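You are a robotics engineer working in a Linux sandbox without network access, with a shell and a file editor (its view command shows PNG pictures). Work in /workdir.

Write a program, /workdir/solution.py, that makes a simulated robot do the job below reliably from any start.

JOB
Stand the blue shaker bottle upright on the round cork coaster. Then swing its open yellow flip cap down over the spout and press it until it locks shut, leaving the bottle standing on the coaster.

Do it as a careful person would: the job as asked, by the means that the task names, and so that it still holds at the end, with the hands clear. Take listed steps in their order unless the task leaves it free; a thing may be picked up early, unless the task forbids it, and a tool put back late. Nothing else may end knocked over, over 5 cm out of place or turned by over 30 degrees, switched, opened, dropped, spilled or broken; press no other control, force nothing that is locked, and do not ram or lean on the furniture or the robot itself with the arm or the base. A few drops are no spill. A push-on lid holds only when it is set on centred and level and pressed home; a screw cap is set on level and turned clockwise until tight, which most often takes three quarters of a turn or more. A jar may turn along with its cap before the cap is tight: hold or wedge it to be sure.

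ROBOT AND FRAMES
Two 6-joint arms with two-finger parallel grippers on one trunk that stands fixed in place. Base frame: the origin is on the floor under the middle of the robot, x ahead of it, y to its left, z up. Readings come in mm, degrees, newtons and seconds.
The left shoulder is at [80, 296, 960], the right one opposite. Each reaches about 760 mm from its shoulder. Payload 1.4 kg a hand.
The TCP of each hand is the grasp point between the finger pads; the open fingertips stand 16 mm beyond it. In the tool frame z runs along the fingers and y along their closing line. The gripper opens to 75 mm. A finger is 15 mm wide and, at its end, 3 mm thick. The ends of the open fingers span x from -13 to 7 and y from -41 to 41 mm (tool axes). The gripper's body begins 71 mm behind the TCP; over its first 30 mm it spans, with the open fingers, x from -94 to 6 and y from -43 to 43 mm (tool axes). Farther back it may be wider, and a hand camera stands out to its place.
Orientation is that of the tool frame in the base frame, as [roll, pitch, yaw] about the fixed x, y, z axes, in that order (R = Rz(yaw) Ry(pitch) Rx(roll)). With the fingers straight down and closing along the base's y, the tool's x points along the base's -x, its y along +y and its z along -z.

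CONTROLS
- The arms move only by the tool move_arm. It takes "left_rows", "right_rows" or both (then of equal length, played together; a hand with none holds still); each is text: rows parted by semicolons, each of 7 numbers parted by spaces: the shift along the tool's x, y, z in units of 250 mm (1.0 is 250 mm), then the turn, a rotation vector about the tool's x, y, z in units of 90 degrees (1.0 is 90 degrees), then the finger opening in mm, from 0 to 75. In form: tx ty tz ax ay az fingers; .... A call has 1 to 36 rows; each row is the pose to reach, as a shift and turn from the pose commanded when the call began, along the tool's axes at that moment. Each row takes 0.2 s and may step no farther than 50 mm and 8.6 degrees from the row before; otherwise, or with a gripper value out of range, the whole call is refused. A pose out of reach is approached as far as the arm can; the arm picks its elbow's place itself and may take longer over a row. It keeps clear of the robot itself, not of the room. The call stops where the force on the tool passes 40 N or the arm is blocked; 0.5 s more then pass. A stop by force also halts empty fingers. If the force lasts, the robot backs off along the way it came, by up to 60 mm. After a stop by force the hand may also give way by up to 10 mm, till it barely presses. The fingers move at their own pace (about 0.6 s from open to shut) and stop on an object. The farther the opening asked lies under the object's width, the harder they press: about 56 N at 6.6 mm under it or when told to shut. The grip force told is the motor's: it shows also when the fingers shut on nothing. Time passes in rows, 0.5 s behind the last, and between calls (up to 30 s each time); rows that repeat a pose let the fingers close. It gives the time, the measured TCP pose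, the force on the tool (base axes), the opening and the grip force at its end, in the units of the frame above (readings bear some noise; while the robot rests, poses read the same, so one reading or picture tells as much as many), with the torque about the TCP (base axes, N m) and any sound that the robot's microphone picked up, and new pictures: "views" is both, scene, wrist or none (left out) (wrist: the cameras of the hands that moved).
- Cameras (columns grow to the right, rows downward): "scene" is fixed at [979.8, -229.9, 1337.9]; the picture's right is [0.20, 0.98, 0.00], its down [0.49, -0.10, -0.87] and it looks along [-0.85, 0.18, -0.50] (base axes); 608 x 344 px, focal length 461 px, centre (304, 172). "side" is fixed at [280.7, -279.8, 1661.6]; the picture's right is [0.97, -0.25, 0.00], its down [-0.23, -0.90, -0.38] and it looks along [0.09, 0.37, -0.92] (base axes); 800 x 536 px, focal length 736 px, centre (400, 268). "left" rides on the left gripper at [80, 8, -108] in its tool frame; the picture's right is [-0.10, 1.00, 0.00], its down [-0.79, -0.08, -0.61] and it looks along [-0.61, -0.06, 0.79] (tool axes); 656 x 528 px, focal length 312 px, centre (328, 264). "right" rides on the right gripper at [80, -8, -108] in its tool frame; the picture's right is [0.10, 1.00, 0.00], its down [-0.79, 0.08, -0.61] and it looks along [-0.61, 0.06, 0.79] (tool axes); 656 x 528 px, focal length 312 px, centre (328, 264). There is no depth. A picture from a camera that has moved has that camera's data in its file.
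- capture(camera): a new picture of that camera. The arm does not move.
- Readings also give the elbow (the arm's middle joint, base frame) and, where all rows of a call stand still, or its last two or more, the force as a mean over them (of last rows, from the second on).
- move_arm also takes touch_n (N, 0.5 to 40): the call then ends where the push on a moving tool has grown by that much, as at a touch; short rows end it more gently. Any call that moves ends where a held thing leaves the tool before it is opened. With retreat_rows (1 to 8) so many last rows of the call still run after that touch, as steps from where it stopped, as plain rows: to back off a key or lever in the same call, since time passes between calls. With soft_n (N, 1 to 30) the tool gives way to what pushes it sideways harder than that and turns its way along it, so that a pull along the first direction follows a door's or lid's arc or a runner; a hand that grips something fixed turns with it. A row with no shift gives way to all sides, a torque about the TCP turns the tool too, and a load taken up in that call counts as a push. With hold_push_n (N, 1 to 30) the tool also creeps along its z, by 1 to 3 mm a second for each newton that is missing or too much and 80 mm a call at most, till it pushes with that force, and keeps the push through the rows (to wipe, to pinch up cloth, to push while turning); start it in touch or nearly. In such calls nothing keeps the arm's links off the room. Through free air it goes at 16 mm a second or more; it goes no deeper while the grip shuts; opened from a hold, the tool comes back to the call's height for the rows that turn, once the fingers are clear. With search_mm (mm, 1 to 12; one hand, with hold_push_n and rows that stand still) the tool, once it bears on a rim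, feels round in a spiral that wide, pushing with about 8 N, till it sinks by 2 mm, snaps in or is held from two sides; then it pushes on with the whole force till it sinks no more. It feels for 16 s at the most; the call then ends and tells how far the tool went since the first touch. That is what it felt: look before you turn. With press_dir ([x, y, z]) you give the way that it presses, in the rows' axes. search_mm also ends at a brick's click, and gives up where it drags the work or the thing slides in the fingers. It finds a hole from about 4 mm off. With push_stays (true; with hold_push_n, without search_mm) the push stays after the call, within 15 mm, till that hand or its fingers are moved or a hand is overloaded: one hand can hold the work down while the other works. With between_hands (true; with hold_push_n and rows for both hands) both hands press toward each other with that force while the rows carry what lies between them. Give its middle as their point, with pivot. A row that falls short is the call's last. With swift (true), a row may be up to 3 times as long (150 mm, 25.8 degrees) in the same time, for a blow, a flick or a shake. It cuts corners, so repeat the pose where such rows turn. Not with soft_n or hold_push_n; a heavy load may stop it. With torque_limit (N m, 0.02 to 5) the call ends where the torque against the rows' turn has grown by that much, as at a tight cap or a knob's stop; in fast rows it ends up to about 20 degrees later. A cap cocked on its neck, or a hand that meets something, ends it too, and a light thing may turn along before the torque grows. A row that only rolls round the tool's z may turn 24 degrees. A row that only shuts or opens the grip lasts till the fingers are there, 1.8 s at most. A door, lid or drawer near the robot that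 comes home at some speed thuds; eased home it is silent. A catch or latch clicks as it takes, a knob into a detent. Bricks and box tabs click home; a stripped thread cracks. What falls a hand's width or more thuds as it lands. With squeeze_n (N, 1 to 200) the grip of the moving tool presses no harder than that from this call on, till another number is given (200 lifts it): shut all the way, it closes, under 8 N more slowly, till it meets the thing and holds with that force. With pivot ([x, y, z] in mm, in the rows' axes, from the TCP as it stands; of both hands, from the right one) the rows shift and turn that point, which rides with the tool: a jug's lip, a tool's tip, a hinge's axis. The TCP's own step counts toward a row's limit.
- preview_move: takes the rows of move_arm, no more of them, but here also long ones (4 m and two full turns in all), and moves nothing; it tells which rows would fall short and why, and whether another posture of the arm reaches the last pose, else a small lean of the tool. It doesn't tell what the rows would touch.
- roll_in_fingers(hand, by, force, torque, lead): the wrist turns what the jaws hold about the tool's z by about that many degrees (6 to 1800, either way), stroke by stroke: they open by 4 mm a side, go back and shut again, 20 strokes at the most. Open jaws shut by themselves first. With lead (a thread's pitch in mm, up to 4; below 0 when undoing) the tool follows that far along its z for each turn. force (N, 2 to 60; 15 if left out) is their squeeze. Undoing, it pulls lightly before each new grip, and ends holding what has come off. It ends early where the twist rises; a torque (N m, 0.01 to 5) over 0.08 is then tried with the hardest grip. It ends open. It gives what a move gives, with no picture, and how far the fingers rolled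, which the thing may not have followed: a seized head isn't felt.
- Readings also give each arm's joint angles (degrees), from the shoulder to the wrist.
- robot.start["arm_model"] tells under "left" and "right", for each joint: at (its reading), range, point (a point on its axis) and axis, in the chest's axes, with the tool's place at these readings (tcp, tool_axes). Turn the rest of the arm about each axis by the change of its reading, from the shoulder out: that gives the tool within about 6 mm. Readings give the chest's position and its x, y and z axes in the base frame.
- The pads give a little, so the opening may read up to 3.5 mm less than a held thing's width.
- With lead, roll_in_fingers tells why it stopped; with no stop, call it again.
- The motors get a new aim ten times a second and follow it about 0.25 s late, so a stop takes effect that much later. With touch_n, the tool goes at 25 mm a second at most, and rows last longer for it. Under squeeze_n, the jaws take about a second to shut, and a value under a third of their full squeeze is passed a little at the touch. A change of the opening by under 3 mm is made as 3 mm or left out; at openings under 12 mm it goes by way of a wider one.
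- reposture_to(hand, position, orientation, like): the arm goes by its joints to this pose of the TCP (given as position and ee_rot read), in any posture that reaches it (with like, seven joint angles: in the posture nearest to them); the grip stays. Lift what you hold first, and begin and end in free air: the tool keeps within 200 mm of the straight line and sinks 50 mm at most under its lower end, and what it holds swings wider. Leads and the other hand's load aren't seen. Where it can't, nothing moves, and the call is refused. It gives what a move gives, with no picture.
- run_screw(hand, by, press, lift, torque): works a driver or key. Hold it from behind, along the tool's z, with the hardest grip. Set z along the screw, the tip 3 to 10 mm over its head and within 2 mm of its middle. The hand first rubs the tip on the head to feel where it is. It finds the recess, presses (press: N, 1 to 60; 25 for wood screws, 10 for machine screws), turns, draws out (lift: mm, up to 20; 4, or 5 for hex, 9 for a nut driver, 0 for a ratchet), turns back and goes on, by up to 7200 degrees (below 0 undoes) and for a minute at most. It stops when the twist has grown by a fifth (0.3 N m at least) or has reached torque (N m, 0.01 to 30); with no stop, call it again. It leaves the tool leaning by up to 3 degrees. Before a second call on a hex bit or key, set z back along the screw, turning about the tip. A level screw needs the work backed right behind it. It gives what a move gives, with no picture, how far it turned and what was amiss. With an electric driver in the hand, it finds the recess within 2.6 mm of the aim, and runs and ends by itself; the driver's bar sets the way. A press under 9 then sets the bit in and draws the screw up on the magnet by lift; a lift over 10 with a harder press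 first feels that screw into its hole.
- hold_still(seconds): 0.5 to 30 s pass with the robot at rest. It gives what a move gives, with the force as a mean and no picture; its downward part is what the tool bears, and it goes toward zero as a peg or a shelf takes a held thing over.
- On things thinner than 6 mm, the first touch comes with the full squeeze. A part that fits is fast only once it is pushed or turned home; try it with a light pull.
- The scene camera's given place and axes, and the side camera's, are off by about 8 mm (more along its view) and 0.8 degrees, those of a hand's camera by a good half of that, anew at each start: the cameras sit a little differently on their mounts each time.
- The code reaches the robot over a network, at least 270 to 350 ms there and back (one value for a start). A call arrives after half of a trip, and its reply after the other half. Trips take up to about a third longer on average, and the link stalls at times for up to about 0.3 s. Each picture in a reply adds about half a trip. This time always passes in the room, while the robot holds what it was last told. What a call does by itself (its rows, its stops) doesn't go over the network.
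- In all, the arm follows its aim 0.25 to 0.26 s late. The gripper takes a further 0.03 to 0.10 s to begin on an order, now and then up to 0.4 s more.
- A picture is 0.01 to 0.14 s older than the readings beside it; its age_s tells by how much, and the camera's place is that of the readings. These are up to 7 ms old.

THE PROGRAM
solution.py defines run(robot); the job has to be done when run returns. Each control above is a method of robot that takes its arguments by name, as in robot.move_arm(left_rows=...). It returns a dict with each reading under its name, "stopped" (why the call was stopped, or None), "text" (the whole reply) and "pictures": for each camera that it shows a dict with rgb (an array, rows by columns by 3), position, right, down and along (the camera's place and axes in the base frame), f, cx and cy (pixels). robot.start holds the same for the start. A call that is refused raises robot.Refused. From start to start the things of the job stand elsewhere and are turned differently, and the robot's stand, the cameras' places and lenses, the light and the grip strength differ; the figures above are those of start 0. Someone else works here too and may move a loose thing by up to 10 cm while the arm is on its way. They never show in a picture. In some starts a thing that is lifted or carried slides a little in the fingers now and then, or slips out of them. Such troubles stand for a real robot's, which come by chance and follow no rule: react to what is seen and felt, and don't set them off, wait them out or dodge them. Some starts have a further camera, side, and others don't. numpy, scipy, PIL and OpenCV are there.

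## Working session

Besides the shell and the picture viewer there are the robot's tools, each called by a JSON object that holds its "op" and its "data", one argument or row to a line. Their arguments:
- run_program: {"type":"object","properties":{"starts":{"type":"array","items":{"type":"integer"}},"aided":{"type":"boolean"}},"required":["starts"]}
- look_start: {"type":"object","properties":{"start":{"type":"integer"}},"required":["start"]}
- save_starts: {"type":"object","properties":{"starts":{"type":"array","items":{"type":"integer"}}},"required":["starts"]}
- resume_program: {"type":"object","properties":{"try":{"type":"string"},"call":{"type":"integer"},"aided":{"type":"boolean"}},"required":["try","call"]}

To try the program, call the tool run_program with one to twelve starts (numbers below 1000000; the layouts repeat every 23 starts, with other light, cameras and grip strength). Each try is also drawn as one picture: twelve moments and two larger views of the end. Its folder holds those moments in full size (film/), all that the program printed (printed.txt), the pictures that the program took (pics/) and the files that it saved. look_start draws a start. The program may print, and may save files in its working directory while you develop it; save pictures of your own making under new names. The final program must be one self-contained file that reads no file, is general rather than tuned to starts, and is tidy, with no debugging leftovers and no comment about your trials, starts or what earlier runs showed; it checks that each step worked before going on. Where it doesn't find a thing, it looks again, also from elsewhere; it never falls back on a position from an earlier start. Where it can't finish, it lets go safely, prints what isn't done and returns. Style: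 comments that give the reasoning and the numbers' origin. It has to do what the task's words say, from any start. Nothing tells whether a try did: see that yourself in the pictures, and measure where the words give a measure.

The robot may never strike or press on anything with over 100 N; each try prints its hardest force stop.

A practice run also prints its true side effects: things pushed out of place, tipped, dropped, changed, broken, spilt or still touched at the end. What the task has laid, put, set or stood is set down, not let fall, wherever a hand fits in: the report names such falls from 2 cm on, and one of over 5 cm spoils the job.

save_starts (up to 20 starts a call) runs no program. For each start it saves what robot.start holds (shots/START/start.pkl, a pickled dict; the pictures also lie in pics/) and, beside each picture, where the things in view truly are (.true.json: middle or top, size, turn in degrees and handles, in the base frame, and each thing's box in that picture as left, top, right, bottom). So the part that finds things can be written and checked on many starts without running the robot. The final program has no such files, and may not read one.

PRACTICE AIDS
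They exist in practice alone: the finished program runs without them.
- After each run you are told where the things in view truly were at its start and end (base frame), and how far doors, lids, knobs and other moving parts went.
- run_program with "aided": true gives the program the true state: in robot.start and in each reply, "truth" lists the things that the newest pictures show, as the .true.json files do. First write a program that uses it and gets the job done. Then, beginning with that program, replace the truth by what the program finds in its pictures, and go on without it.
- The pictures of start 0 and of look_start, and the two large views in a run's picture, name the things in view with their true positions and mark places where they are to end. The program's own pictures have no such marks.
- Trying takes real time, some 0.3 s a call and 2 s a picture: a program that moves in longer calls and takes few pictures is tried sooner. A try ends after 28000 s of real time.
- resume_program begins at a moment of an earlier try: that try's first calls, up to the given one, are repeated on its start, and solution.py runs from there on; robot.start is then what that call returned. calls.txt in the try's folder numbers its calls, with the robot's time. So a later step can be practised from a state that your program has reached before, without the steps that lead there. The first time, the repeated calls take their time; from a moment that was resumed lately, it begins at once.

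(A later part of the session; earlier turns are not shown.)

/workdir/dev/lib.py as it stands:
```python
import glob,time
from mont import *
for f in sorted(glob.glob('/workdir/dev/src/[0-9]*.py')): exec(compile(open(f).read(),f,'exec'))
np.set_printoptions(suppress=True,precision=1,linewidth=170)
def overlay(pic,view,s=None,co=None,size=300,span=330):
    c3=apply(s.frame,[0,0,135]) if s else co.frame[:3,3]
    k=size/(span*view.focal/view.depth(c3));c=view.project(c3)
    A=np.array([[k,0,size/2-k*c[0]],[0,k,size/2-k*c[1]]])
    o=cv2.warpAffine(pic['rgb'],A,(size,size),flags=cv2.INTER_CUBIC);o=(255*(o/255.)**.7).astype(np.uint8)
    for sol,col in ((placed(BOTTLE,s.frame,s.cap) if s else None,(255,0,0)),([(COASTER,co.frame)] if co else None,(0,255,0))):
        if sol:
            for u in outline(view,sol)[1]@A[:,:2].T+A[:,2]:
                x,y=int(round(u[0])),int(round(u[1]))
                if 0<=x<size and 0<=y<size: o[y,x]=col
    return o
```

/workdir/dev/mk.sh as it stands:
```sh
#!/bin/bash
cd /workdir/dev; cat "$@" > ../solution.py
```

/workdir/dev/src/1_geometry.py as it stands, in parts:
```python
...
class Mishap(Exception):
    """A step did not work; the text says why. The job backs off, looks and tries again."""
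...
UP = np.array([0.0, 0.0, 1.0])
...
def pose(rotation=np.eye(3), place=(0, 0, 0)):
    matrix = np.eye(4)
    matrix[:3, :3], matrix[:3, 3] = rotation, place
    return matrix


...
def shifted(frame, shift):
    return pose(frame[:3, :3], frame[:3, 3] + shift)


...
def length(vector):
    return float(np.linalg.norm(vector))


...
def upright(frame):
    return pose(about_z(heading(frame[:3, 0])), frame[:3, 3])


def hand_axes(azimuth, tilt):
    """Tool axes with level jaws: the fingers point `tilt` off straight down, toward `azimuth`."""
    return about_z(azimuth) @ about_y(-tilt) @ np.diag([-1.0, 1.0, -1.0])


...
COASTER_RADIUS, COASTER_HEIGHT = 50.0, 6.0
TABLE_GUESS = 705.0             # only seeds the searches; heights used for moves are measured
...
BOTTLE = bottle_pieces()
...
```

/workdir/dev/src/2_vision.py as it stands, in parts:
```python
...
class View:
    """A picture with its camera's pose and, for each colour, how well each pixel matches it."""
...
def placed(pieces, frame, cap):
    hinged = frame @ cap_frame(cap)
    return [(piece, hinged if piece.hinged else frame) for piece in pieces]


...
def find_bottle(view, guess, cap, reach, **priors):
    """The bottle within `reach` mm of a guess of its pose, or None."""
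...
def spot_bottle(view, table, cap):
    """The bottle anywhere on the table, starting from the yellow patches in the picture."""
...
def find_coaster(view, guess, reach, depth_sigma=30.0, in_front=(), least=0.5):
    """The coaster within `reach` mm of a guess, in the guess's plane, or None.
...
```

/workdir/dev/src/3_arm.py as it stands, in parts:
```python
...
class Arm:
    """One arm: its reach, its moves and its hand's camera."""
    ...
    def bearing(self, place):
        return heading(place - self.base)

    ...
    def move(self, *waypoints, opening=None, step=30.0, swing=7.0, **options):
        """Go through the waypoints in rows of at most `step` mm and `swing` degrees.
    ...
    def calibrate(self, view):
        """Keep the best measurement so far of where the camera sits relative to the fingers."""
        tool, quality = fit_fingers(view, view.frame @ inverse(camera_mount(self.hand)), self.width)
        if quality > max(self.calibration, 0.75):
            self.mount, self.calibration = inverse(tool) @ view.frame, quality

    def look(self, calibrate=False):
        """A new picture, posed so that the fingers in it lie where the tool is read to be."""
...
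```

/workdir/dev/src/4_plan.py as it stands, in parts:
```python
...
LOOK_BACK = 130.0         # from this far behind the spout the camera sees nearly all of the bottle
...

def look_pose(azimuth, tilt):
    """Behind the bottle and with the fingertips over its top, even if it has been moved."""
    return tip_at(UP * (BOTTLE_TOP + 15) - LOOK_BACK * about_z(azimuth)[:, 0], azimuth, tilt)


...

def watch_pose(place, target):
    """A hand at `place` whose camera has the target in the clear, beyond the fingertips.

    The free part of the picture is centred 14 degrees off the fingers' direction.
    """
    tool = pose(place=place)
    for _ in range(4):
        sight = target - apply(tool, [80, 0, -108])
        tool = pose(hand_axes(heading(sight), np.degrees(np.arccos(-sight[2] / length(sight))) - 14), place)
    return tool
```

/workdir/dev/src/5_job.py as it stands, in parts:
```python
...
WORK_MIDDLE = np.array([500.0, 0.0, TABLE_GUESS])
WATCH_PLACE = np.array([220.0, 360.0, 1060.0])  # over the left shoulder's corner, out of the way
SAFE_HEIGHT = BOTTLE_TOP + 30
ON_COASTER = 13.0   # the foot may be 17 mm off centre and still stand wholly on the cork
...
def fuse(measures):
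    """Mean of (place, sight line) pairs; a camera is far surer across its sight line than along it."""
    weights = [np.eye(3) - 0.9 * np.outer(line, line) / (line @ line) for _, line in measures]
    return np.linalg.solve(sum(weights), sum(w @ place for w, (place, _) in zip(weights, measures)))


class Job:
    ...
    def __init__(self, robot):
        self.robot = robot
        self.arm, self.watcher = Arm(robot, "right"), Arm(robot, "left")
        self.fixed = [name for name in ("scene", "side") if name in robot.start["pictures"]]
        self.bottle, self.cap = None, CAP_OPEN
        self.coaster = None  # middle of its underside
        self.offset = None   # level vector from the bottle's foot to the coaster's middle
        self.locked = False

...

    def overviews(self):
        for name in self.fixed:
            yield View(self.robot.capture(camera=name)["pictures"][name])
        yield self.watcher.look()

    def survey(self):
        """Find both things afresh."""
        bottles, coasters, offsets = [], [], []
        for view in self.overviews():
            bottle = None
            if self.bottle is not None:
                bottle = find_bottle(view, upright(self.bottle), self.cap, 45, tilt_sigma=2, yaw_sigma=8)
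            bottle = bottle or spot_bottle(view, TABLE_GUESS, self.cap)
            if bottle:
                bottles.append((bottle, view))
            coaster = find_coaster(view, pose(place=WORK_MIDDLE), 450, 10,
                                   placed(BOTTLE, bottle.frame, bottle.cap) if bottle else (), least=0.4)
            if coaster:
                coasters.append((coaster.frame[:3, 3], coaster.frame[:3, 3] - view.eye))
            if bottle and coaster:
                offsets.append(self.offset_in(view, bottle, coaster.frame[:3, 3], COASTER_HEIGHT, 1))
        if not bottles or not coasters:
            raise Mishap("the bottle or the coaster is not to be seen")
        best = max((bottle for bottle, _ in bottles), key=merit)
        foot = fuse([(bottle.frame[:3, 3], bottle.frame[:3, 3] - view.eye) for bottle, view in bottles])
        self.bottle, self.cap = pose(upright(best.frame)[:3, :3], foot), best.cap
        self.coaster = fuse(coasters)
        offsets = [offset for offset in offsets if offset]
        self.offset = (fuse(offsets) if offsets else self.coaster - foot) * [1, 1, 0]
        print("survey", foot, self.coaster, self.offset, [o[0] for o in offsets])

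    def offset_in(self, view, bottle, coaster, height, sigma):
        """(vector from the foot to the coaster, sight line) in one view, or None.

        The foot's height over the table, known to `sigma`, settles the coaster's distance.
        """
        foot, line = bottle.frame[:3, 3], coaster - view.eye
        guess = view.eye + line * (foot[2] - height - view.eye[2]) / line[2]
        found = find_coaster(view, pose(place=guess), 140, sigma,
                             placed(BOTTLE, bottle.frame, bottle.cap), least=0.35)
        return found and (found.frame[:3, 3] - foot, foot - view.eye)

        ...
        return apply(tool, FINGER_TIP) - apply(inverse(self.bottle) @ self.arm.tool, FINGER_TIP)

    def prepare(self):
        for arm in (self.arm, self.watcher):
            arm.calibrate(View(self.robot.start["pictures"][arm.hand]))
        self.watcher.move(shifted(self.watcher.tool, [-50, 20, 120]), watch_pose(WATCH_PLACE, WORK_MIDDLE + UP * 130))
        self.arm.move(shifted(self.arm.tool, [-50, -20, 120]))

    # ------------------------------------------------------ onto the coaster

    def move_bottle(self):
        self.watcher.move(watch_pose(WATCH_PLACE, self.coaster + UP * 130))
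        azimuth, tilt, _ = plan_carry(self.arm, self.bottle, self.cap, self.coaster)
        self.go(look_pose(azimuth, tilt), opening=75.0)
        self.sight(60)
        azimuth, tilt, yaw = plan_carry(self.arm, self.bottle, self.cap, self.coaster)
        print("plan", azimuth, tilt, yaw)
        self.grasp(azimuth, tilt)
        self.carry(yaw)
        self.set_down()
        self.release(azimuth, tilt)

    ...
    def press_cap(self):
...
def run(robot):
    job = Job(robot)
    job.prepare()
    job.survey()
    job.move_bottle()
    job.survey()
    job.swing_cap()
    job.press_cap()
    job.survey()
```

View /workdir/runs/007_start0/film.png

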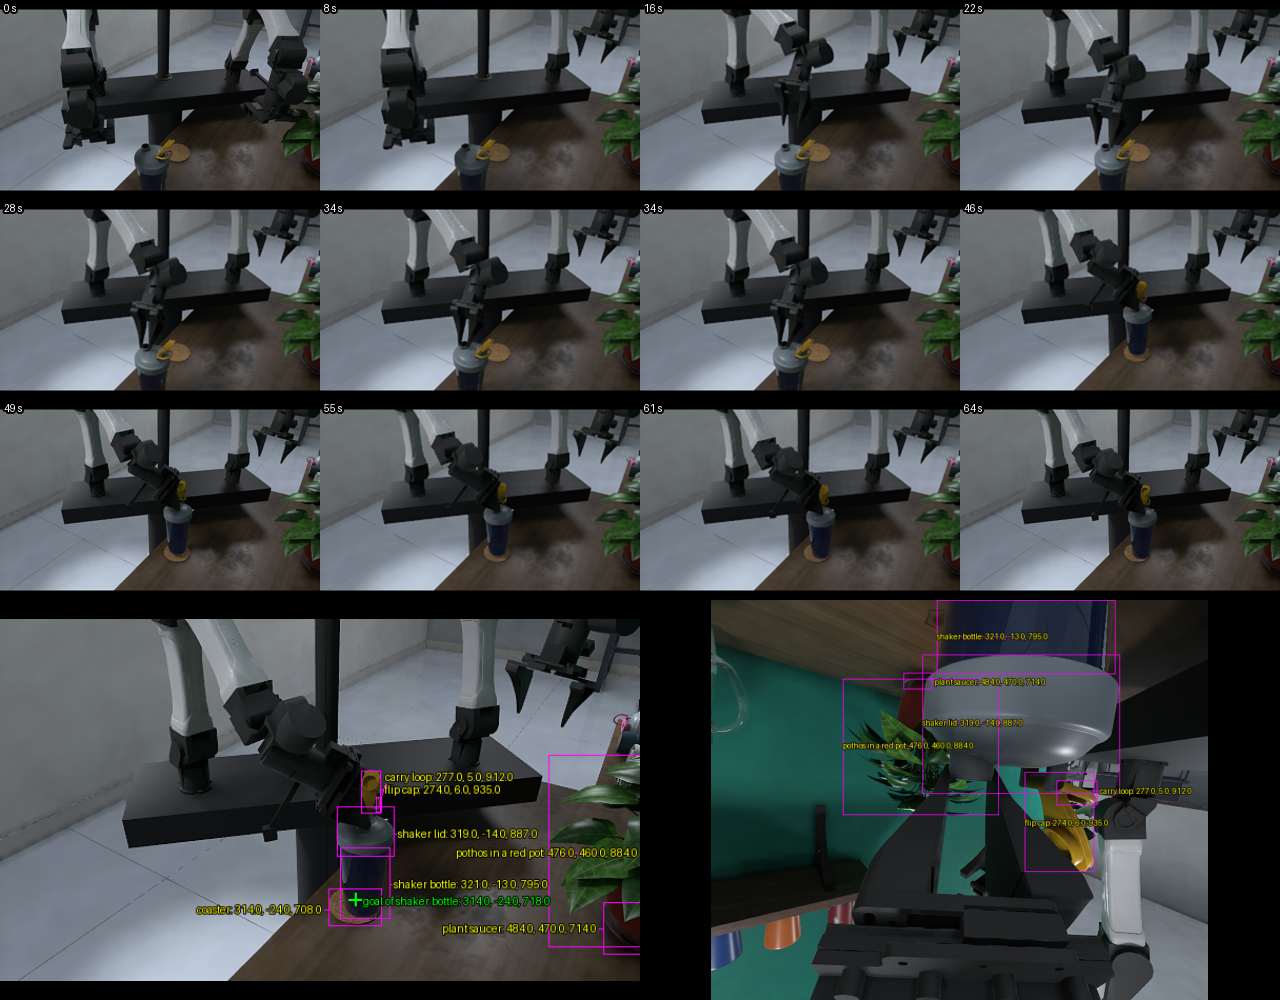

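```bash
cd /workdir/dev; export OMP_NUM_THREADS=1
python - <<'E'
p='src/4_plan.py';s=open(p).read()
i=s.index("def watch_pose")
s=s[:i]+'''def overlook_pose(arm, place):
    """Clear of a bottle at `place`, with all of it and the coaster under it in the picture (base frame)."""
    back = np.clip(length((place - arm.base)[:2]) - 330, LOOK_BACK, 230)
    return shifted(look_pose(arm.bearing(place), 25, back), place)
'''
s=s.replace("def look_pose(azimuth, tilt):","def look_pose(azimuth, tilt, back=LOOK_BACK):").replace("- LOOK_BACK * about_z","- back * about_z")
open(p,'w').write(s)
p='src/5_job.py';s=open(p).read()
s=s.replace("WATCH_PLACE = np.array([220.0, 360.0, 1060.0])  # over the left shoulder's corner, out of the way\n","")
s=s.replace('self.arm, self.watcher = Arm(robot, "right"), Arm(robot, "left")','self.arm = Arm(robot, "right")')
i=s.index("    def overviews");j=s.index("    def offset_in")
s=s[:i]+'''    def fixed_views(self):
        return [View(self.robot.capture(camera=name)["pictures"][name]) for name in self.fixed]

    def survey(self):
        """Find both things afresh."""
        bottles, coasters, offsets = [], [], []
        for view in self.fixed_views() + [self.arm.look()]:
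            bottle = None
            if self.bottle is not None:
                bottle = find_bottle(view, upright(self.bottle), self.cap, 45, tilt_sigma=3, yaw_sigma=8)
            bottle = bottle or spot_bottle(view, TABLE_GUESS, self.cap)
            if bottle:
                bottles.append((bottle, view))
            coaster = find_coaster(view, pose(place=WORK_MIDDLE), 450, 10,
                                   placed(BOTTLE, bottle.frame, bottle.cap) if bottle else (), least=0.4)
            if coaster:
                coasters.append((coaster.frame[:3, 3], coaster.frame[:3, 3] - view.eye))
            if bottle and coaster:
                offsets.append(self.offset_in(view, bottle, coaster.frame[:3, 3], COASTER_HEIGHT, 1))
        if not bottles or not coasters:
            raise Mishap("the bottle or the coaster is not to be seen")
        best = max((bottle for bottle, _ in bottles), key=merit)
        foot = fuse([(bottle.frame[:3, 3], bottle.frame[:3, 3] - view.eye) for bottle, view in bottles])
        self.bottle, self.cap = pose(upright(best.frame)[:3, :3], foot), best.cap
        self.coaster = fuse(coasters)
        offsets = [offset for offset in offsets if offset]
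        self.offset = (fuse(offsets) if offsets else self.coaster - foot) * [1, 1, 0]
        print("survey", foot, self.coaster, self.offset, [o[0] for o in offsets])

'''+s[j:]
s=s.replace("for view in self.overviews():","for view in self.fixed_views():")
i=s.index("    def prepare");j=s.index("    # ------------------------------------------------------ onto")
s=s[:i]+'''    def prepare(self):
        self.arm.calibrate(View(self.robot.start["pictures"]["right"]))
        left = Arm(self.robot, "left")
        left.move(shifted(left.tool, [-40, 0, 100]), pose(hand_axes(-15, 25), left.base + [180, 30, 80]))
        self.arm.move(shifted(self.arm.tool, [-50, -20, 120]))

    def stand_back(self):
        self.arm.move(overlook_pose(self.arm, self.bottle[:3, 3]), opening=75.0, step=20, swing=5)

'''+s[j:]
s=s.replace("        self.watcher.move(watch_pose(WATCH_PLACE, self.coaster + UP * 130))\n","")
s=s.replace('''    job.move_bottle()
    job.survey()
''','''    job.move_bottle()
    job.stand_back()
    job.survey()
''').replace('''    job.press_cap()
    job.survey()''','''    job.press_cap()
    job.stand_back()
    job.survey()''')
open(p,'w').write(s)
E
./mk.sh src/[1-5]*.py debug.py
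```

```text
(no output)
```

{"op": "run_program", "data": {
  "starts": [0],
  "aided": true
}}

```text
start 0: the program crashed; ended at 180 s after 103 calls; force stops 0; side effects: none; picture: runs/008_start0/film.png
truly, at the start (base frame, mm): shaker bottle middle [491.0, -150.0, 789.0], turned -46.0 degrees; coaster middle [313.0, -25.0, 708.0], turned -3.0 degrees; flip cap middle [525.0, -117.0, 930.0], turned to 120.0 degrees (shut 0.0, open 140.0); shaker lid middle [491.0, -150.0, 881.0], turned -46.0 degrees; carry loop middle [523.0, -118.0, 907.0], turned to 80.0 degrees (shut 0.0, open 95.0); pothos in a red pot middle [476.0, 460.0, 884.0], turned -45.0 degrees; plant saucer middle [484.0, 470.0, 714.0], turned -45.0 degrees; second walnut drawer middle [540.0, -142.0, 622.0], slid to 0.0 (shut 0.0, open 270.0); mug middle [735.0, 71.0, 752.0], turned -85.0 degrees
truly, at the end (base frame, mm): shaker bottle middle [327.0, -11.0, 795.0], turned 43.0 degrees; coaster middle [314.0, -24.0, 708.0], turned -3.0 degrees; flip cap middle [333.0, -17.0, 923.0], turned to 16.7 degrees (shut 0.0, open 140.0); carry loop middle [296.0, 23.0, 912.0], turned to 81.1 degrees (shut 0.0, open 95.0); shaker lid middle [327.0, -11.0, 887.0], turned 43.0 degrees; pothos in a red pot middle [476.0, 460.0, 884.0], turned -45.0 degrees; second walnut drawer middle [540.0, -142.0, 622.0], slid to 0.0 (shut 0.0, open 270.0); plant saucer middle [484.0, 470.0, 714.0], turned -45.0 degrees
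truly, parts that move: flip cap turns from 0 (shut) to 140 (open) degrees: 120 at the start, 16.7 to 121.7 on the way, 16.7 at the end; carry loop turns from 0 (shut) to 95 (open) degrees: 80 at the start, 80 to 81.1 on the way, 81.1 at the end; second walnut drawer slides from 0 (shut) to 270 (open) mm: 0 at the start, 0 to 0 on the way, 0 at the end
0.6 -1.3  0.3] w0.0    B[327, -11, 795] tilt0 yaw43 L[327, -11, 887] cap121.7 C[314, -24, 708]
#91 t159 r p[264.7  61.4 950.2] F[ 0.2 -0.3  0.2] w0.0    B[327, -11, 795] tilt0 yaw43 L[327, -11, 887] cap121.7 C[314, -24, 708]
   130 find_bottle [333.2 -15.  715.4] lid[333.8 -12.2 885.4] yaw -46 lean 1.0 cap 120.9 q 0.69 0.84
#93 t163 r p[283.   35.6 956.5] F[ 0.2  2.3 -0.5] w0.0    B[327, -11, 795] tilt0 yaw43 L[327, -11, 887] cap111.6 C[314, -24, 708]
swing err [ 0.1 -1.2  6. ]
#94 t166 r p[291.   25.8 970.7] F[0.8 5.  0.5] w0.0    B[327, -11, 795] tilt0 yaw43 L[327, -11, 887] cap99.8 C[314, -24, 708]
swing err [-0.4 -0.1  1.1]
#95 t168 r p[300.6  15.5 979.1] F[0.4 4.1 1.5] w0.0    B[327, -11, 795] tilt0 yaw43 L[327, -11, 887] cap86.2 C[314, -24, 708]
swing err [-0.6  0.1 -1.8]
#96 t169 r p[309.7   5.1 975.9] F[0.4 3.7 0.6] w0.0    B[327, -11, 795] tilt0 yaw43 L[327, -11, 887] cap73.4 C[314, -24, 708]
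swing err [0.2 0.8 1.1]
#97 t171 r p[319.5  -4.2 972.5] F[0.9 3.6 1.3] w0.0    B[327, -11, 795] tilt0 yaw43 L[327, -11, 887] cap60.6 C[314, -24, 708]
swing err [-0.1  0.1 -0.1]
#98 t173 r p[326.1 -11.4 965.1] F[-0.4  3.1  1.4] w0.0    B[327, -11, 795] tilt0 yaw43 L[327, -11, 887] cap46.4 C[314, -24, 708]
swing err [ 1.   0.2 -0.6]
#99 t175 r p[333.  -17.9 957. ] F[0.4 4.  0.7] w0.0    B[327, -11, 795] tilt0 yaw43 L[327, -11, 887] cap32.2 C[314, -24, 708]
swing err [-0.4 -0.5 -2.5]
#100 t177 r p[337.5 -22.  946.8] F[-0.2  1.7  2.2] w0.0    B[327, -11, 795] tilt0 yaw43 L[327, -11, 887] cap18.4 C[314, -24, 708]
swing err [ 0.2 -1.1 -3.1]
#102 t180 r p[336.9 -25.  973.5] F[ 1.  -0.5 -1.7] w0.0    B[327, -11, 795] tilt0 yaw43 L[327, -11, 887] cap16.7 C[314, -24, 708]
   142 find_bottle none
   143 find_bottle none
Traceback (most recent call last):
  File "solution.py", line 1196, in run
    try: _run(Spy(robot))
         ~~~~^^^^^^^^^^^^
  File "solution.py", line 1147, in run
    job.swing_cap()
    ~~~~~~~~~~~~~^^
  File "solution.py", line 1110, in swing_cap
    self.confirm_cap()
    ~~~~~~~~~~~~~~~~^^
  File "solution.py", line 1113, in confirm_cap
    self.sight(cap_sigma=20)
    ~~~~~~~~~~^^^^^^^^^^^^^^
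  File "solution.py", line 959, in sight
    raise Mishap("the bottle is not where it was")
<run_path>.Mishap: the bottle is not where it was
```

```bash
cd /workdir/dev; export OMP_NUM_THREADS=1; wc -l src/*; grep -v "^swing err" ../runs/008_start0/printed.txt | sed 's/ lid\[[^]]*\]//; s/ cap12[0-9.]* C/ C/' | head -128; python sl.py 008 64,65,84,85,108,110,112,113,114,116,120,124,127,130,142
```

```text
  214 src/1_geometry.py
  404 src/2_vision.py
  126 src/3_arm.py
  129 src/4_plan.py
  277 src/5_job.py
 1150 total
#1 t4 l p[ 242.7  330.5 1041. ] F[ 1.1 -1.6  1.5] w75.0    B[491, -150, 789] tilt0 yaw-46 L[491, -150, 881] C[313, -25, 708]
#2 t6 r p[ 347.5 -323.3  997.9] F[ 0.   0.8 -1.4] w75.0    B[491, -150, 789] tilt0 yaw-46 L[491, -150, 881] C[313, -25, 708]
   5 find_bottle [ 491.4 -151.9  702.6] yaw -136 lean 0.5 cap 117.1 q 0.78 0.83
   6 find_coaster [308.3 -24.1 698.8] yaw 0 lean 0.0 cap 0.0 q 0.66 1.00
   7 find_coaster [306.1 -23.2 696.6] yaw 0 lean 0.0 cap 0.0 q 0.71 1.00
   8 find_bottle [ 488.8 -153.9  712. ] yaw -136 lean 0.4 cap 122.5 q 0.76 0.95
   9 find_coaster [312.2 -24.7 698.5] yaw 0 lean 0.0 cap 0.0 q 1.00 1.00
   10 find_coaster [312.  -26.5 705. ] yaw 0 lean 0.0 cap 0.0 q 1.00 1.00
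   11 find_bottle [ 486.2 -158.   701.5] yaw 63 lean 3.1 cap 120.0 q 0.64 0.88
   12 find_coaster [300.  -18.5 688.1] yaw 0 lean 0.0 cap 0.0 q 0.91 1.00
   13 find_coaster [300.  -23.4 693.7] yaw 0 lean 0.0 cap 0.0 q 0.91 1.00
survey [ 489.5 -153.6  700.5] [305.9 -23.6 695.5] [-183.   129.7   -0. ] [array([-185.3,  128.7,   -6. ]), array([-176.8,  127.4,   -7. ]), array([-186.2,  134.6,   -7.8])]
#6 t15 r p[ 363.2  -91.3 1001.1] F[-1.6 -4.  -0.7] w75.0    B[491, -150, 789] tilt0 yaw-46 L[491, -150, 881] C[313, -25, 708]
   16 find_bottle [ 489.7 -156.8  707.1] yaw -138 lean 2.0 cap 119.7 q 0.75 0.92
plan 120 55 315
#8 t21 r p[ 431.7 -149.8  967.3] F[-0.6  0.9  2.5] w40.0    B[491, -150, 789] tilt0 yaw-46 L[491, -150, 881] C[313, -25, 708]
   19 find_bottle [ 488.7 -158.9  703.6] yaw -137 lean 2.1 cap 120.2 q 0.75 0.94
#10 t25 r p[ 469.3 -165.   920.4] F[-1.   1.   1.3] w40.0    B[491, -150, 789] tilt0 yaw-46 L[491, -150, 881] C[313, -25, 708]
   22 find_bottle [ 488.3 -156.7  703.2] yaw -137 lean 1.8 cap 121.4 q 0.67 0.87
hover [-1.9  1.1  2.3]
#12 t28 r p[ 473.4 -164.   906.8] F[-1.6  0.4  2. ] w40.0    B[491, -150, 789] tilt0 yaw-46 L[491, -150, 881] C[313, -25, 708]
   25 find_bottle [ 489.4 -156.5  703.4] yaw -136 lean 1.7 cap 120.2 q 0.63 0.80
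down [-2.1 -1.3 -0.1]
#14 t31 r p[ 473.8 -163.9  906.9] F[0.  1.1 2. ] w22.6    B[491, -149, 789] tilt0 yaw-46 L[491, -149, 881] C[313, -25, 708]
   28 find_bottle [ 480.2 -164.2  706.2] yaw -133 lean 4.3 cap 116.3 q 0.61 0.83
gripped [-6.  -3.5  2.8]
#16 t34 r p[ 469.1 -166.8  910. ] F[ 0.3  1.4 -3.5] w22.6    B[481, -155, 790] tilt3 yaw-46 L[485, -153, 882] C[313, -25, 708]
#17 t36 r p[ 469.3 -165.5  923.6] F[-0.1 -0.1 -3.9] w22.6    B[483, -153, 804] tilt2 yaw-46 L[486, -152, 896] C[313, -25, 708]
#18 t37 r p[ 471.9 -163.9  927.8] F[ 0.4 -1.  -2.2] w22.6    B[487, -151, 809] tilt1 yaw-46 L[489, -151, 901] C[313, -25, 708]
   33 find_bottle [ 485.3 -156.7  724.1] yaw -134 lean 2.4 cap 119.4 q 0.59 0.83
#20 t41 r p[ 437.3 -136.7  932.7] F[ 2.8  2.1 -0.6] w22.6    B[449, -117, 815] tilt1 yaw-25 L[448, -118, 907] C[313, -25, 708]
#21 t44 r p[ 391.3 -105.   927.7] F[ 1.6  0.6 -2. ] w22.6    B[393, -81, 810] tilt1 yaw-3 L[393, -83, 902] C[313, -25, 708]
#22 t46 r p[356.4 -74.2 929.8] F[ 1.9  1.7 -1.7] w22.6    B[345, -47, 813] tilt3 yaw19 L[347, -51, 905] C[313, -25, 708]
#23 t49 r p[318.8 -38.9 929.6] F[-1.6 -1.3 -2.4] w22.6    B[300, -16, 813] tilt3 yaw40 L[303, -20, 905] C[313, -25, 708]
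#24 t50 r p[316.9 -39.  929.1] F[-1.1 -0.1 -1.6] w22.6    B[297, -17, 813] tilt3 yaw42 L[300, -20, 904] C[313, -25, 708]
   40 find_bottle [298.5 -16.6 726.4] yaw -48 lean 1.7 cap 120.1 q 0.68 0.89
   43 find_bottle [295.2 -17.8 729.7] yaw -49 lean 3.2 cap 115.4 q 0.82 0.77
   44 find_coaster [313.  -25.3 703.4] yaw 0 lean 0.0 cap 0.0 q 0.71 1.00
   45 find_bottle none
offsets [array([ 17.8,  -7.5, -26.2])]
#28 t56 r p[327.2 -43.8 930.3] F[-4.1 -0.4 -1.2] w22.6    B[309, -21, 814] tilt2 yaw42 L[310, -24, 906] C[313, -25, 708]
#29 t57 r p[328.1 -41.5 927.1] F[-0.5 -2.  -0.1] w22.6    B[311, -21, 810] tilt2 yaw42 L[312, -24, 902] C[313, -25, 708]
#30 t59 r p[326.9 -42.1 922.9] F[ 0.7 -0.7  0.9] w22.6    B[310, -22, 806] tilt1 yaw42 L[311, -24, 898] C[313, -25, 708]
#31 t60 r p[326.1 -42.4 919.4] F[ 1.6 -1.1  0.7] w22.6    B[310, -22, 802] tilt1 yaw42 L[310, -24, 894] C[313, -25, 708]
#32 t62 r p[326.4 -42.7 912.9] F[-1.3  0.3  0.8] w22.6    B[309, -22, 796] tilt1 yaw42 L[310, -24, 888] C[313, -25, 708]
#33 t64 r p[328.3 -40.2 912.6] F[-0.4 -0.7  1.4] w22.6    B[313, -19, 796] tilt2 yaw42 L[312, -22, 888] C[313, -25, 708]
#34 t66 r p[328.6 -39.9 912.4] F[-0.9 -0.1  3.3] w22.6    B[313, -17, 796] tilt2 yaw42 L[312, -21, 888] C[313, -25, 708]
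#35 t67 r p[327.5 -39.3 912. ] F[-1.  -1.4  2.8] w22.6    B[313, -17, 796] tilt2 yaw42 L[312, -21, 888] C[313, -25, 708]
   56 find_bottle [315.2 -17.1 712.7] yaw -48 lean 1.9 cap 116.3 q 0.80 0.78
   57 find_coaster [315.3 -24.8 706.6] yaw 0 lean 0.0 cap 0.0 q 0.73 0.99
   58 find_bottle none
offsets [array([ 0.1, -7.7, -6.1])]
#38 t71 r p[322.6 -43.4 912.5] F[ 0.   0.6 -3.4] w22.6    B[304, -23, 796] tilt2 yaw42 L[306, -25, 888] C[313, -25, 708]
#39 t72 r p[323.6 -43.4 917.4] F[ 0.5  0.  -2.7] w22.6    B[304, -23, 800] tilt2 yaw42 L[306, -25, 892] C[313, -25, 708]
#40 t74 r p[327.6 -40.2 926.6] F[ 0.9  0.  -2.6] w22.6    B[312, -19, 809] tilt2 yaw42 L[312, -22, 901] C[313, -25, 708]
#41 t76 r p[331.1 -40.8 930.5] F[-3.  -0.9 -2. ] w22.6    B[315, -19, 813] tilt2 yaw42 L[314, -21, 905] C[313, -25, 708]
#42 t77 r p[335.1 -39.9 925.6] F[-4.  -1.6 -1.7] w22.6    B[317, -20, 808] tilt1 yaw42 L[318, -21, 900] C[313, -25, 708]
#43 t79 r p[337.1 -38.  924.4] F[1.3 0.  1.7] w22.6    B[320, -17, 807] tilt1 yaw42 L[320, -19, 899] C[313, -25, 708]
#44 t81 r p[334.6 -38.7 919.7] F[ 0.1 -0.3  0.8] w22.6    B[317, -18, 803] tilt1 yaw42 L[318, -20, 894] C[313, -25, 708]
#45 t82 r p[334.8 -39.2 916.2] F[ 0.6 -1.1  1. ] w22.6    B[317, -18, 799] tilt1 yaw42 L[318, -20, 891] C[313, -25, 708]
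#46 t84 r p[335.5 -37.9 912.4] F[0.8 0.1 1.3] w22.6    B[319, -17, 796] tilt2 yaw42 L[319, -20, 888] C[313, -25, 708]
#47 t85 r p[336.1 -37.5 912.3] F[0.7 0.  3.6] w22.6    B[320, -16, 796] tilt2 yaw42 L[320, -19, 888] C[313, -25, 708]
#48 t87 r p[335.7 -36.6 912. ] F[-1.  -1.1  3.1] w22.6    B[320, -15, 796] tilt2 yaw42 L[320, -18, 888] C[313, -24, 708]
#49 t89 r p[336.3 -36.9 911.8] F[-2.5 -1.5  3.9] w22.6    B[321, -15, 796] tilt2 yaw42 L[320, -18, 888] C[314, -24, 708]
   73 find_bottle [321.7 -15.6 711.5] yaw -48 lean 1.3 cap 121.5 q 0.79 0.78
   74 find_coaster [311.7 -23.5 705.4] yaw 0 lean 0.0 cap 0.0 q 0.64 0.96
   75 find_bottle none
offsets [array([-10. ,  -8. ,  -6.1])]
#52 t92 r p[334.5 -39.1 912.3] F[ 0.   1.1 -2. ] w22.6    B[317, -19, 795] tilt1 yaw43 L[318, -20, 887] C[314, -24, 708]
#53 t94 r p[330.7 -42.5 913.3] F[-0.7  0.1 -3.7] w22.6    B[310, -25, 796] tilt2 yaw42 L[313, -24, 888] C[314, -24, 708]
#54 t96 r p[335.1 -39.6 924.3] F[ 0.5  1.3 -1.9] w22.6    B[318, -20, 807] tilt1 yaw42 L[319, -21, 899] C[314, -24, 708]
#55 t97 r p[334.1 -38.8 931.9] F[-0.2  1.  -2.3] w22.6    B[319, -18, 815] tilt2 yaw42 L[318, -20, 907] C[314, -24, 708]
#56 t99 r p[336.1 -36.  929. ] F[-1.7 -3.5 -1.1] w22.6    B[319, -17, 812] tilt1 yaw42 L[320, -18, 904] C[314, -24, 708]
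#57 t100 r p[336.2 -35.3 924.6] F[-1.7 -1.6 -1.1] w22.6    B[318, -17, 808] tilt1 yaw42 L[320, -18, 900] C[314, -24, 708]
#58 t102 r p[340.  -34.  922.4] F[ 0.6 -0.1  0.3] w22.6    B[323, -15, 805] tilt1 yaw42 L[324, -16, 897] C[314, -24, 708]
#59 t104 r p[338.3 -35.6 916.5] F[-0.9  0.8  1.4] w22.6    B[320, -15, 800] tilt1 yaw42 L[321, -17, 892] C[314, -24, 708]
#60 t105 r p[338.1 -35.5 913.1] F[ 0.5 -0.8  0.8] w22.6    B[320, -16, 796] tilt1 yaw42 L[321, -17, 888] C[314, -24, 708]
#61 t107 r p[340.  -34.3 912.2] F[-0.8  0.8  2.5] w22.6    B[323, -14, 796] tilt1 yaw42 L[323, -15, 887] C[314, -24, 708]
#62 t109 r p[339.7 -33.8 912.2] F[-0.9  0.4  2.5] w22.6    B[324, -13, 796] tilt1 yaw42 L[324, -15, 887] C[314, -24, 708]
#63 t110 r p[340.7 -32.6 911.6] F[-3.5 -1.3  3.6] w22.6    B[324, -12, 795] tilt1 yaw42 L[324, -14, 887] C[314, -24, 708]
   90 find_bottle [325.  -13.5 711.2] yaw -47 lean 0.9 cap 124.9 q 0.78 0.78
   91 find_coaster [313.9 -23.6 705.2] yaw 0 lean 0.0 cap 0.0 q 0.57 0.98
   92 find_bottle none
offsets [array([-11.1, -10. ,  -6. ])]
#66 t114 r p[338.8 -32.8 912.4] F[-0.1 -0.4 -2.4] w22.6    B[321, -15, 796] tilt1 yaw42 L[323, -15, 887] C[314, -24, 708]
#67 t116 r p[335.  -36.6 915.1] F[ 0.1  0.1 -4.3] w22.6    B[314, -20, 798] tilt2 yaw42 L[318, -19, 890] C[314, -24, 708]
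#68 t117 r p[339.2 -35.6 924.3] F[ 0.9  0.8 -2.9] w22.6    B[321, -17, 807] tilt1 yaw42 L[322, -17, 898] C[314, -24, 708]
#69 t119 r p[337.9 -36.1 931.7] F[ 4.2  2.5 -1.2] w22.6    B[321, -16, 814] tilt1 yaw42 L[321, -17, 906] C[314, -24, 708]
#70 t120 r p[339.4 -34.8 927.5] F[-1.4 -0.6 -0.7] w22.6    B[321, -17, 810] tilt1 yaw42 L[322, -17, 902] C[314, -24, 708]
#71 t122 r p[340.6 -34.  922. ] F[-3.6 -1.8 -1.4] w22.6    B[321, -16, 805] tilt1 yaw42 L[323, -16, 897] C[314, -24, 708]
#72 t124 r p[343.7 -32.3 920.7] F[-2.  -0.6 -0.4] w22.6    B[325, -14, 803] tilt1 yaw42 L[327, -14, 895] C[314, -24, 708]
#73 t125 r p[343.2 -32.4 917.4] F[-0.6 -0.1  0.4] w22.6    B[326, -13, 800] tilt1 yaw42 L[327, -14, 892] C[314, -24, 708]
#74 t127 r p[343.1 -32.9 912.8] F[-0.5  0.4  0.3] w22.6    B[324, -14, 796] tilt1 yaw42 L[326, -14, 888] C[314, -24, 708]
#75 t128 r p[345.2 -31.2 912.3] F[-0.5  0.5  1.8] w22.6    B[328, -11, 795] tilt1 yaw42 L[329, -12, 887] C[314, -24, 708]
#76 t130 r p[344.7 -29.9 911.9] F[-0.4 -0.7  3. ] w22.6    B[328, -11, 795] tilt1 yaw42 L[329, -12, 887] C[314, -24, 708]
#77 t132 r p[344.9 -30.4 911.7] F[0.1 0.3 3.5] w22.6    B[328, -11, 795] tilt1 yaw43 L[329, -12, 887] C[314, -24, 708]
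#78 t133 r p[344.2 -30.3 912. ] F[ 1.   0.5 -1.1] w22.6    B[328, -11, 795] tilt1 yaw43 L[328, -12, 887] C[314, -24, 708]
#79 t136 r p[343.6 -31.1 911.5] F[ 0.5 -0.4  0. ] w39.5    B[327, -11, 795] tilt0 yaw43 L[327, -11, 887] C[314, -24, 708]
#80 t138 r p[337.6 -36.5 924. ] F[-0.1  0.7 -1.7] w39.5    B[327, -11, 795] tilt0 yaw43 L[327, -11, 887] C[314, -24, 708]
#81 t141 r p[ 289.6 -143.9 1000.8] F[-0.5  0.7 -1.3] w39.5    B[327, -11, 795] tilt0 yaw43 L[327, -11, 887] C[314, -24, 708]
#82 t144 r p[ 242.8 -104.8 1009.3] F[-0.5 -1.7 -3.7] w74.5    B[327, -11, 795] tilt0 yaw43 L[327, -11, 887] C[314, -24, 708]
   113 find_bottle [326.6 -12.3 710. ] yaw -47 lean 0.5 cap 124.4 q 0.89 0.85
   114 find_coaster [304.9 -21.5 698.3] yaw 0 lean 0.0 cap 0.0 q 0.52 0.97
   115 find_coaster [310.7 -22.7 704. ] yaw 0 lean 0.0 cap 0.0 q 0.52 0.99
   116 find_bottle [325.  -15.8 716.7] yaw -47 lean 0.6 cap 119.2 q 0.66 0.63
   117 find_coaster none
   118 find_bottle [329.4 -14.5 708.2] yaw -48 lean 1.3 cap 119.7 q 0.74 0.82
   119 find_coaster [319.4 -24.6 699.5] yaw 0 lean 0.0 cap 0.0 q 0.74 1.00
   120 find_coaster [318.9 -25.3 701.4] yaw 0 lean 0.0 cap 0.0 q 0.74 1.00
survey [327.  -14.2 710.8] [315.3 -25.6 705.5] [-12.4 -11.7  -0. ] [array([-15.9, -10.5,  -6.1]), array([-10.5, -10.7,  -6.8])]
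swing 45 50
#86 t150 r p[ 189.8   -8.6 1006.5] F[ 1.6 -3.8 -1.6] w0.0    B[327, -11, 795] tilt0 yaw43 L[327, -11, 887] C[314, -24, 708]
   123 find_bottle [331.8 -13.9 714.2] yaw -46 lean 1.4 cap 119.7 q 0.64 0.81
#88 t154 r p[ 262.4   56.3 1011. ] F[-0.3 -4.5 -2.4] w0.0    B[327, -11, 795] tilt0 yaw43 L[327, -11, 887] C[314, -24, 708]
   126 find_bottle [337.4 -22.3 714. ] yaw -49 lean 3.0 cap 111.5 q 0.70 0.89
#90 t158 r p[262.3  64.3 955.1] F[ 0.6 -1.3  0.3] w0.0    B[327, -11, 795] tilt0 yaw43 L[327, -11, 887] C[314, -24, 708]
#91 t159 r p[264.7  61.4 950.2] F[ 0.2 -0.3  0.2] w0.0    B[327, -11, 795] tilt0 yaw43 L[327, -11, 887] C[314, -24, 708]
   130 find_bottle [333.2 -15.  715.4] yaw -46 lean 1.0 cap 120.9 q 0.69 0.84
#93 t163 r p[283.   35.6 956.5] F[ 0.2  2.3 -0.5] w0.0    B[327, -11, 795] tilt0 yaw43 L[327, -11, 887] cap111.6 C[314, -24, 708]
#94 t166 r p[291.   25.8 970.7] F[0.8 5.  0.5] w0.0    B[327, -11, 795] tilt0 yaw43 L[327, -11, 887] cap99.8 C[314, -24, 708]
#95 t168 r p[300.6  15.5 979.1] F[0.4 4.1 1.5] w0.0    B[327, -11, 795] tilt0 yaw43 L[327, -11, 887] cap86.2 C[314, -24, 708]
#96 t169 r p[309.7   5.1 975.9] F[0.4 3.7 0.6] w0.0    B[327, -11, 795] tilt0 yaw43 L[327, -11, 887] cap73.4 C[314, -24, 708]
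#97 t171 r p[319.5  -4.2 972.5] F[0.9 3.6 1.3] w0.0    B[327, -11, 795] tilt0 yaw43 L[327, -11, 887] cap60.6 C[314, -24, 708]
#98 t173 r p[326.1 -11.4 965.1] F[-0.4  3.1  1.4] w0.0    B[327, -11, 795] tilt0 yaw43 L[327, -11, 887] cap46.4 C[314, -24, 708]
#99 t175 r p[333.  -17.9 957. ] F[0.4 4.  0.7] w0.0    B[327, -11, 795] tilt0 yaw43 L[327, -11, 887] cap32.2 C[314, -24, 708]
#100 t177 r p[337.5 -22.  946.8] F[-0.2  1.7  2.2] w0.0    B[327, -11, 795] tilt0 yaw43 L[327, -11, 887] cap18.4 C[314, -24, 708]
#102 t180 r p[336.9 -25.  973.5] F[ 1.  -0.5 -1.7] w0.0    B[327, -11, 795] tilt0 yaw43 L[327, -11, 887] cap16.7 C[314, -24, 708]
   142 find_bottle none
```

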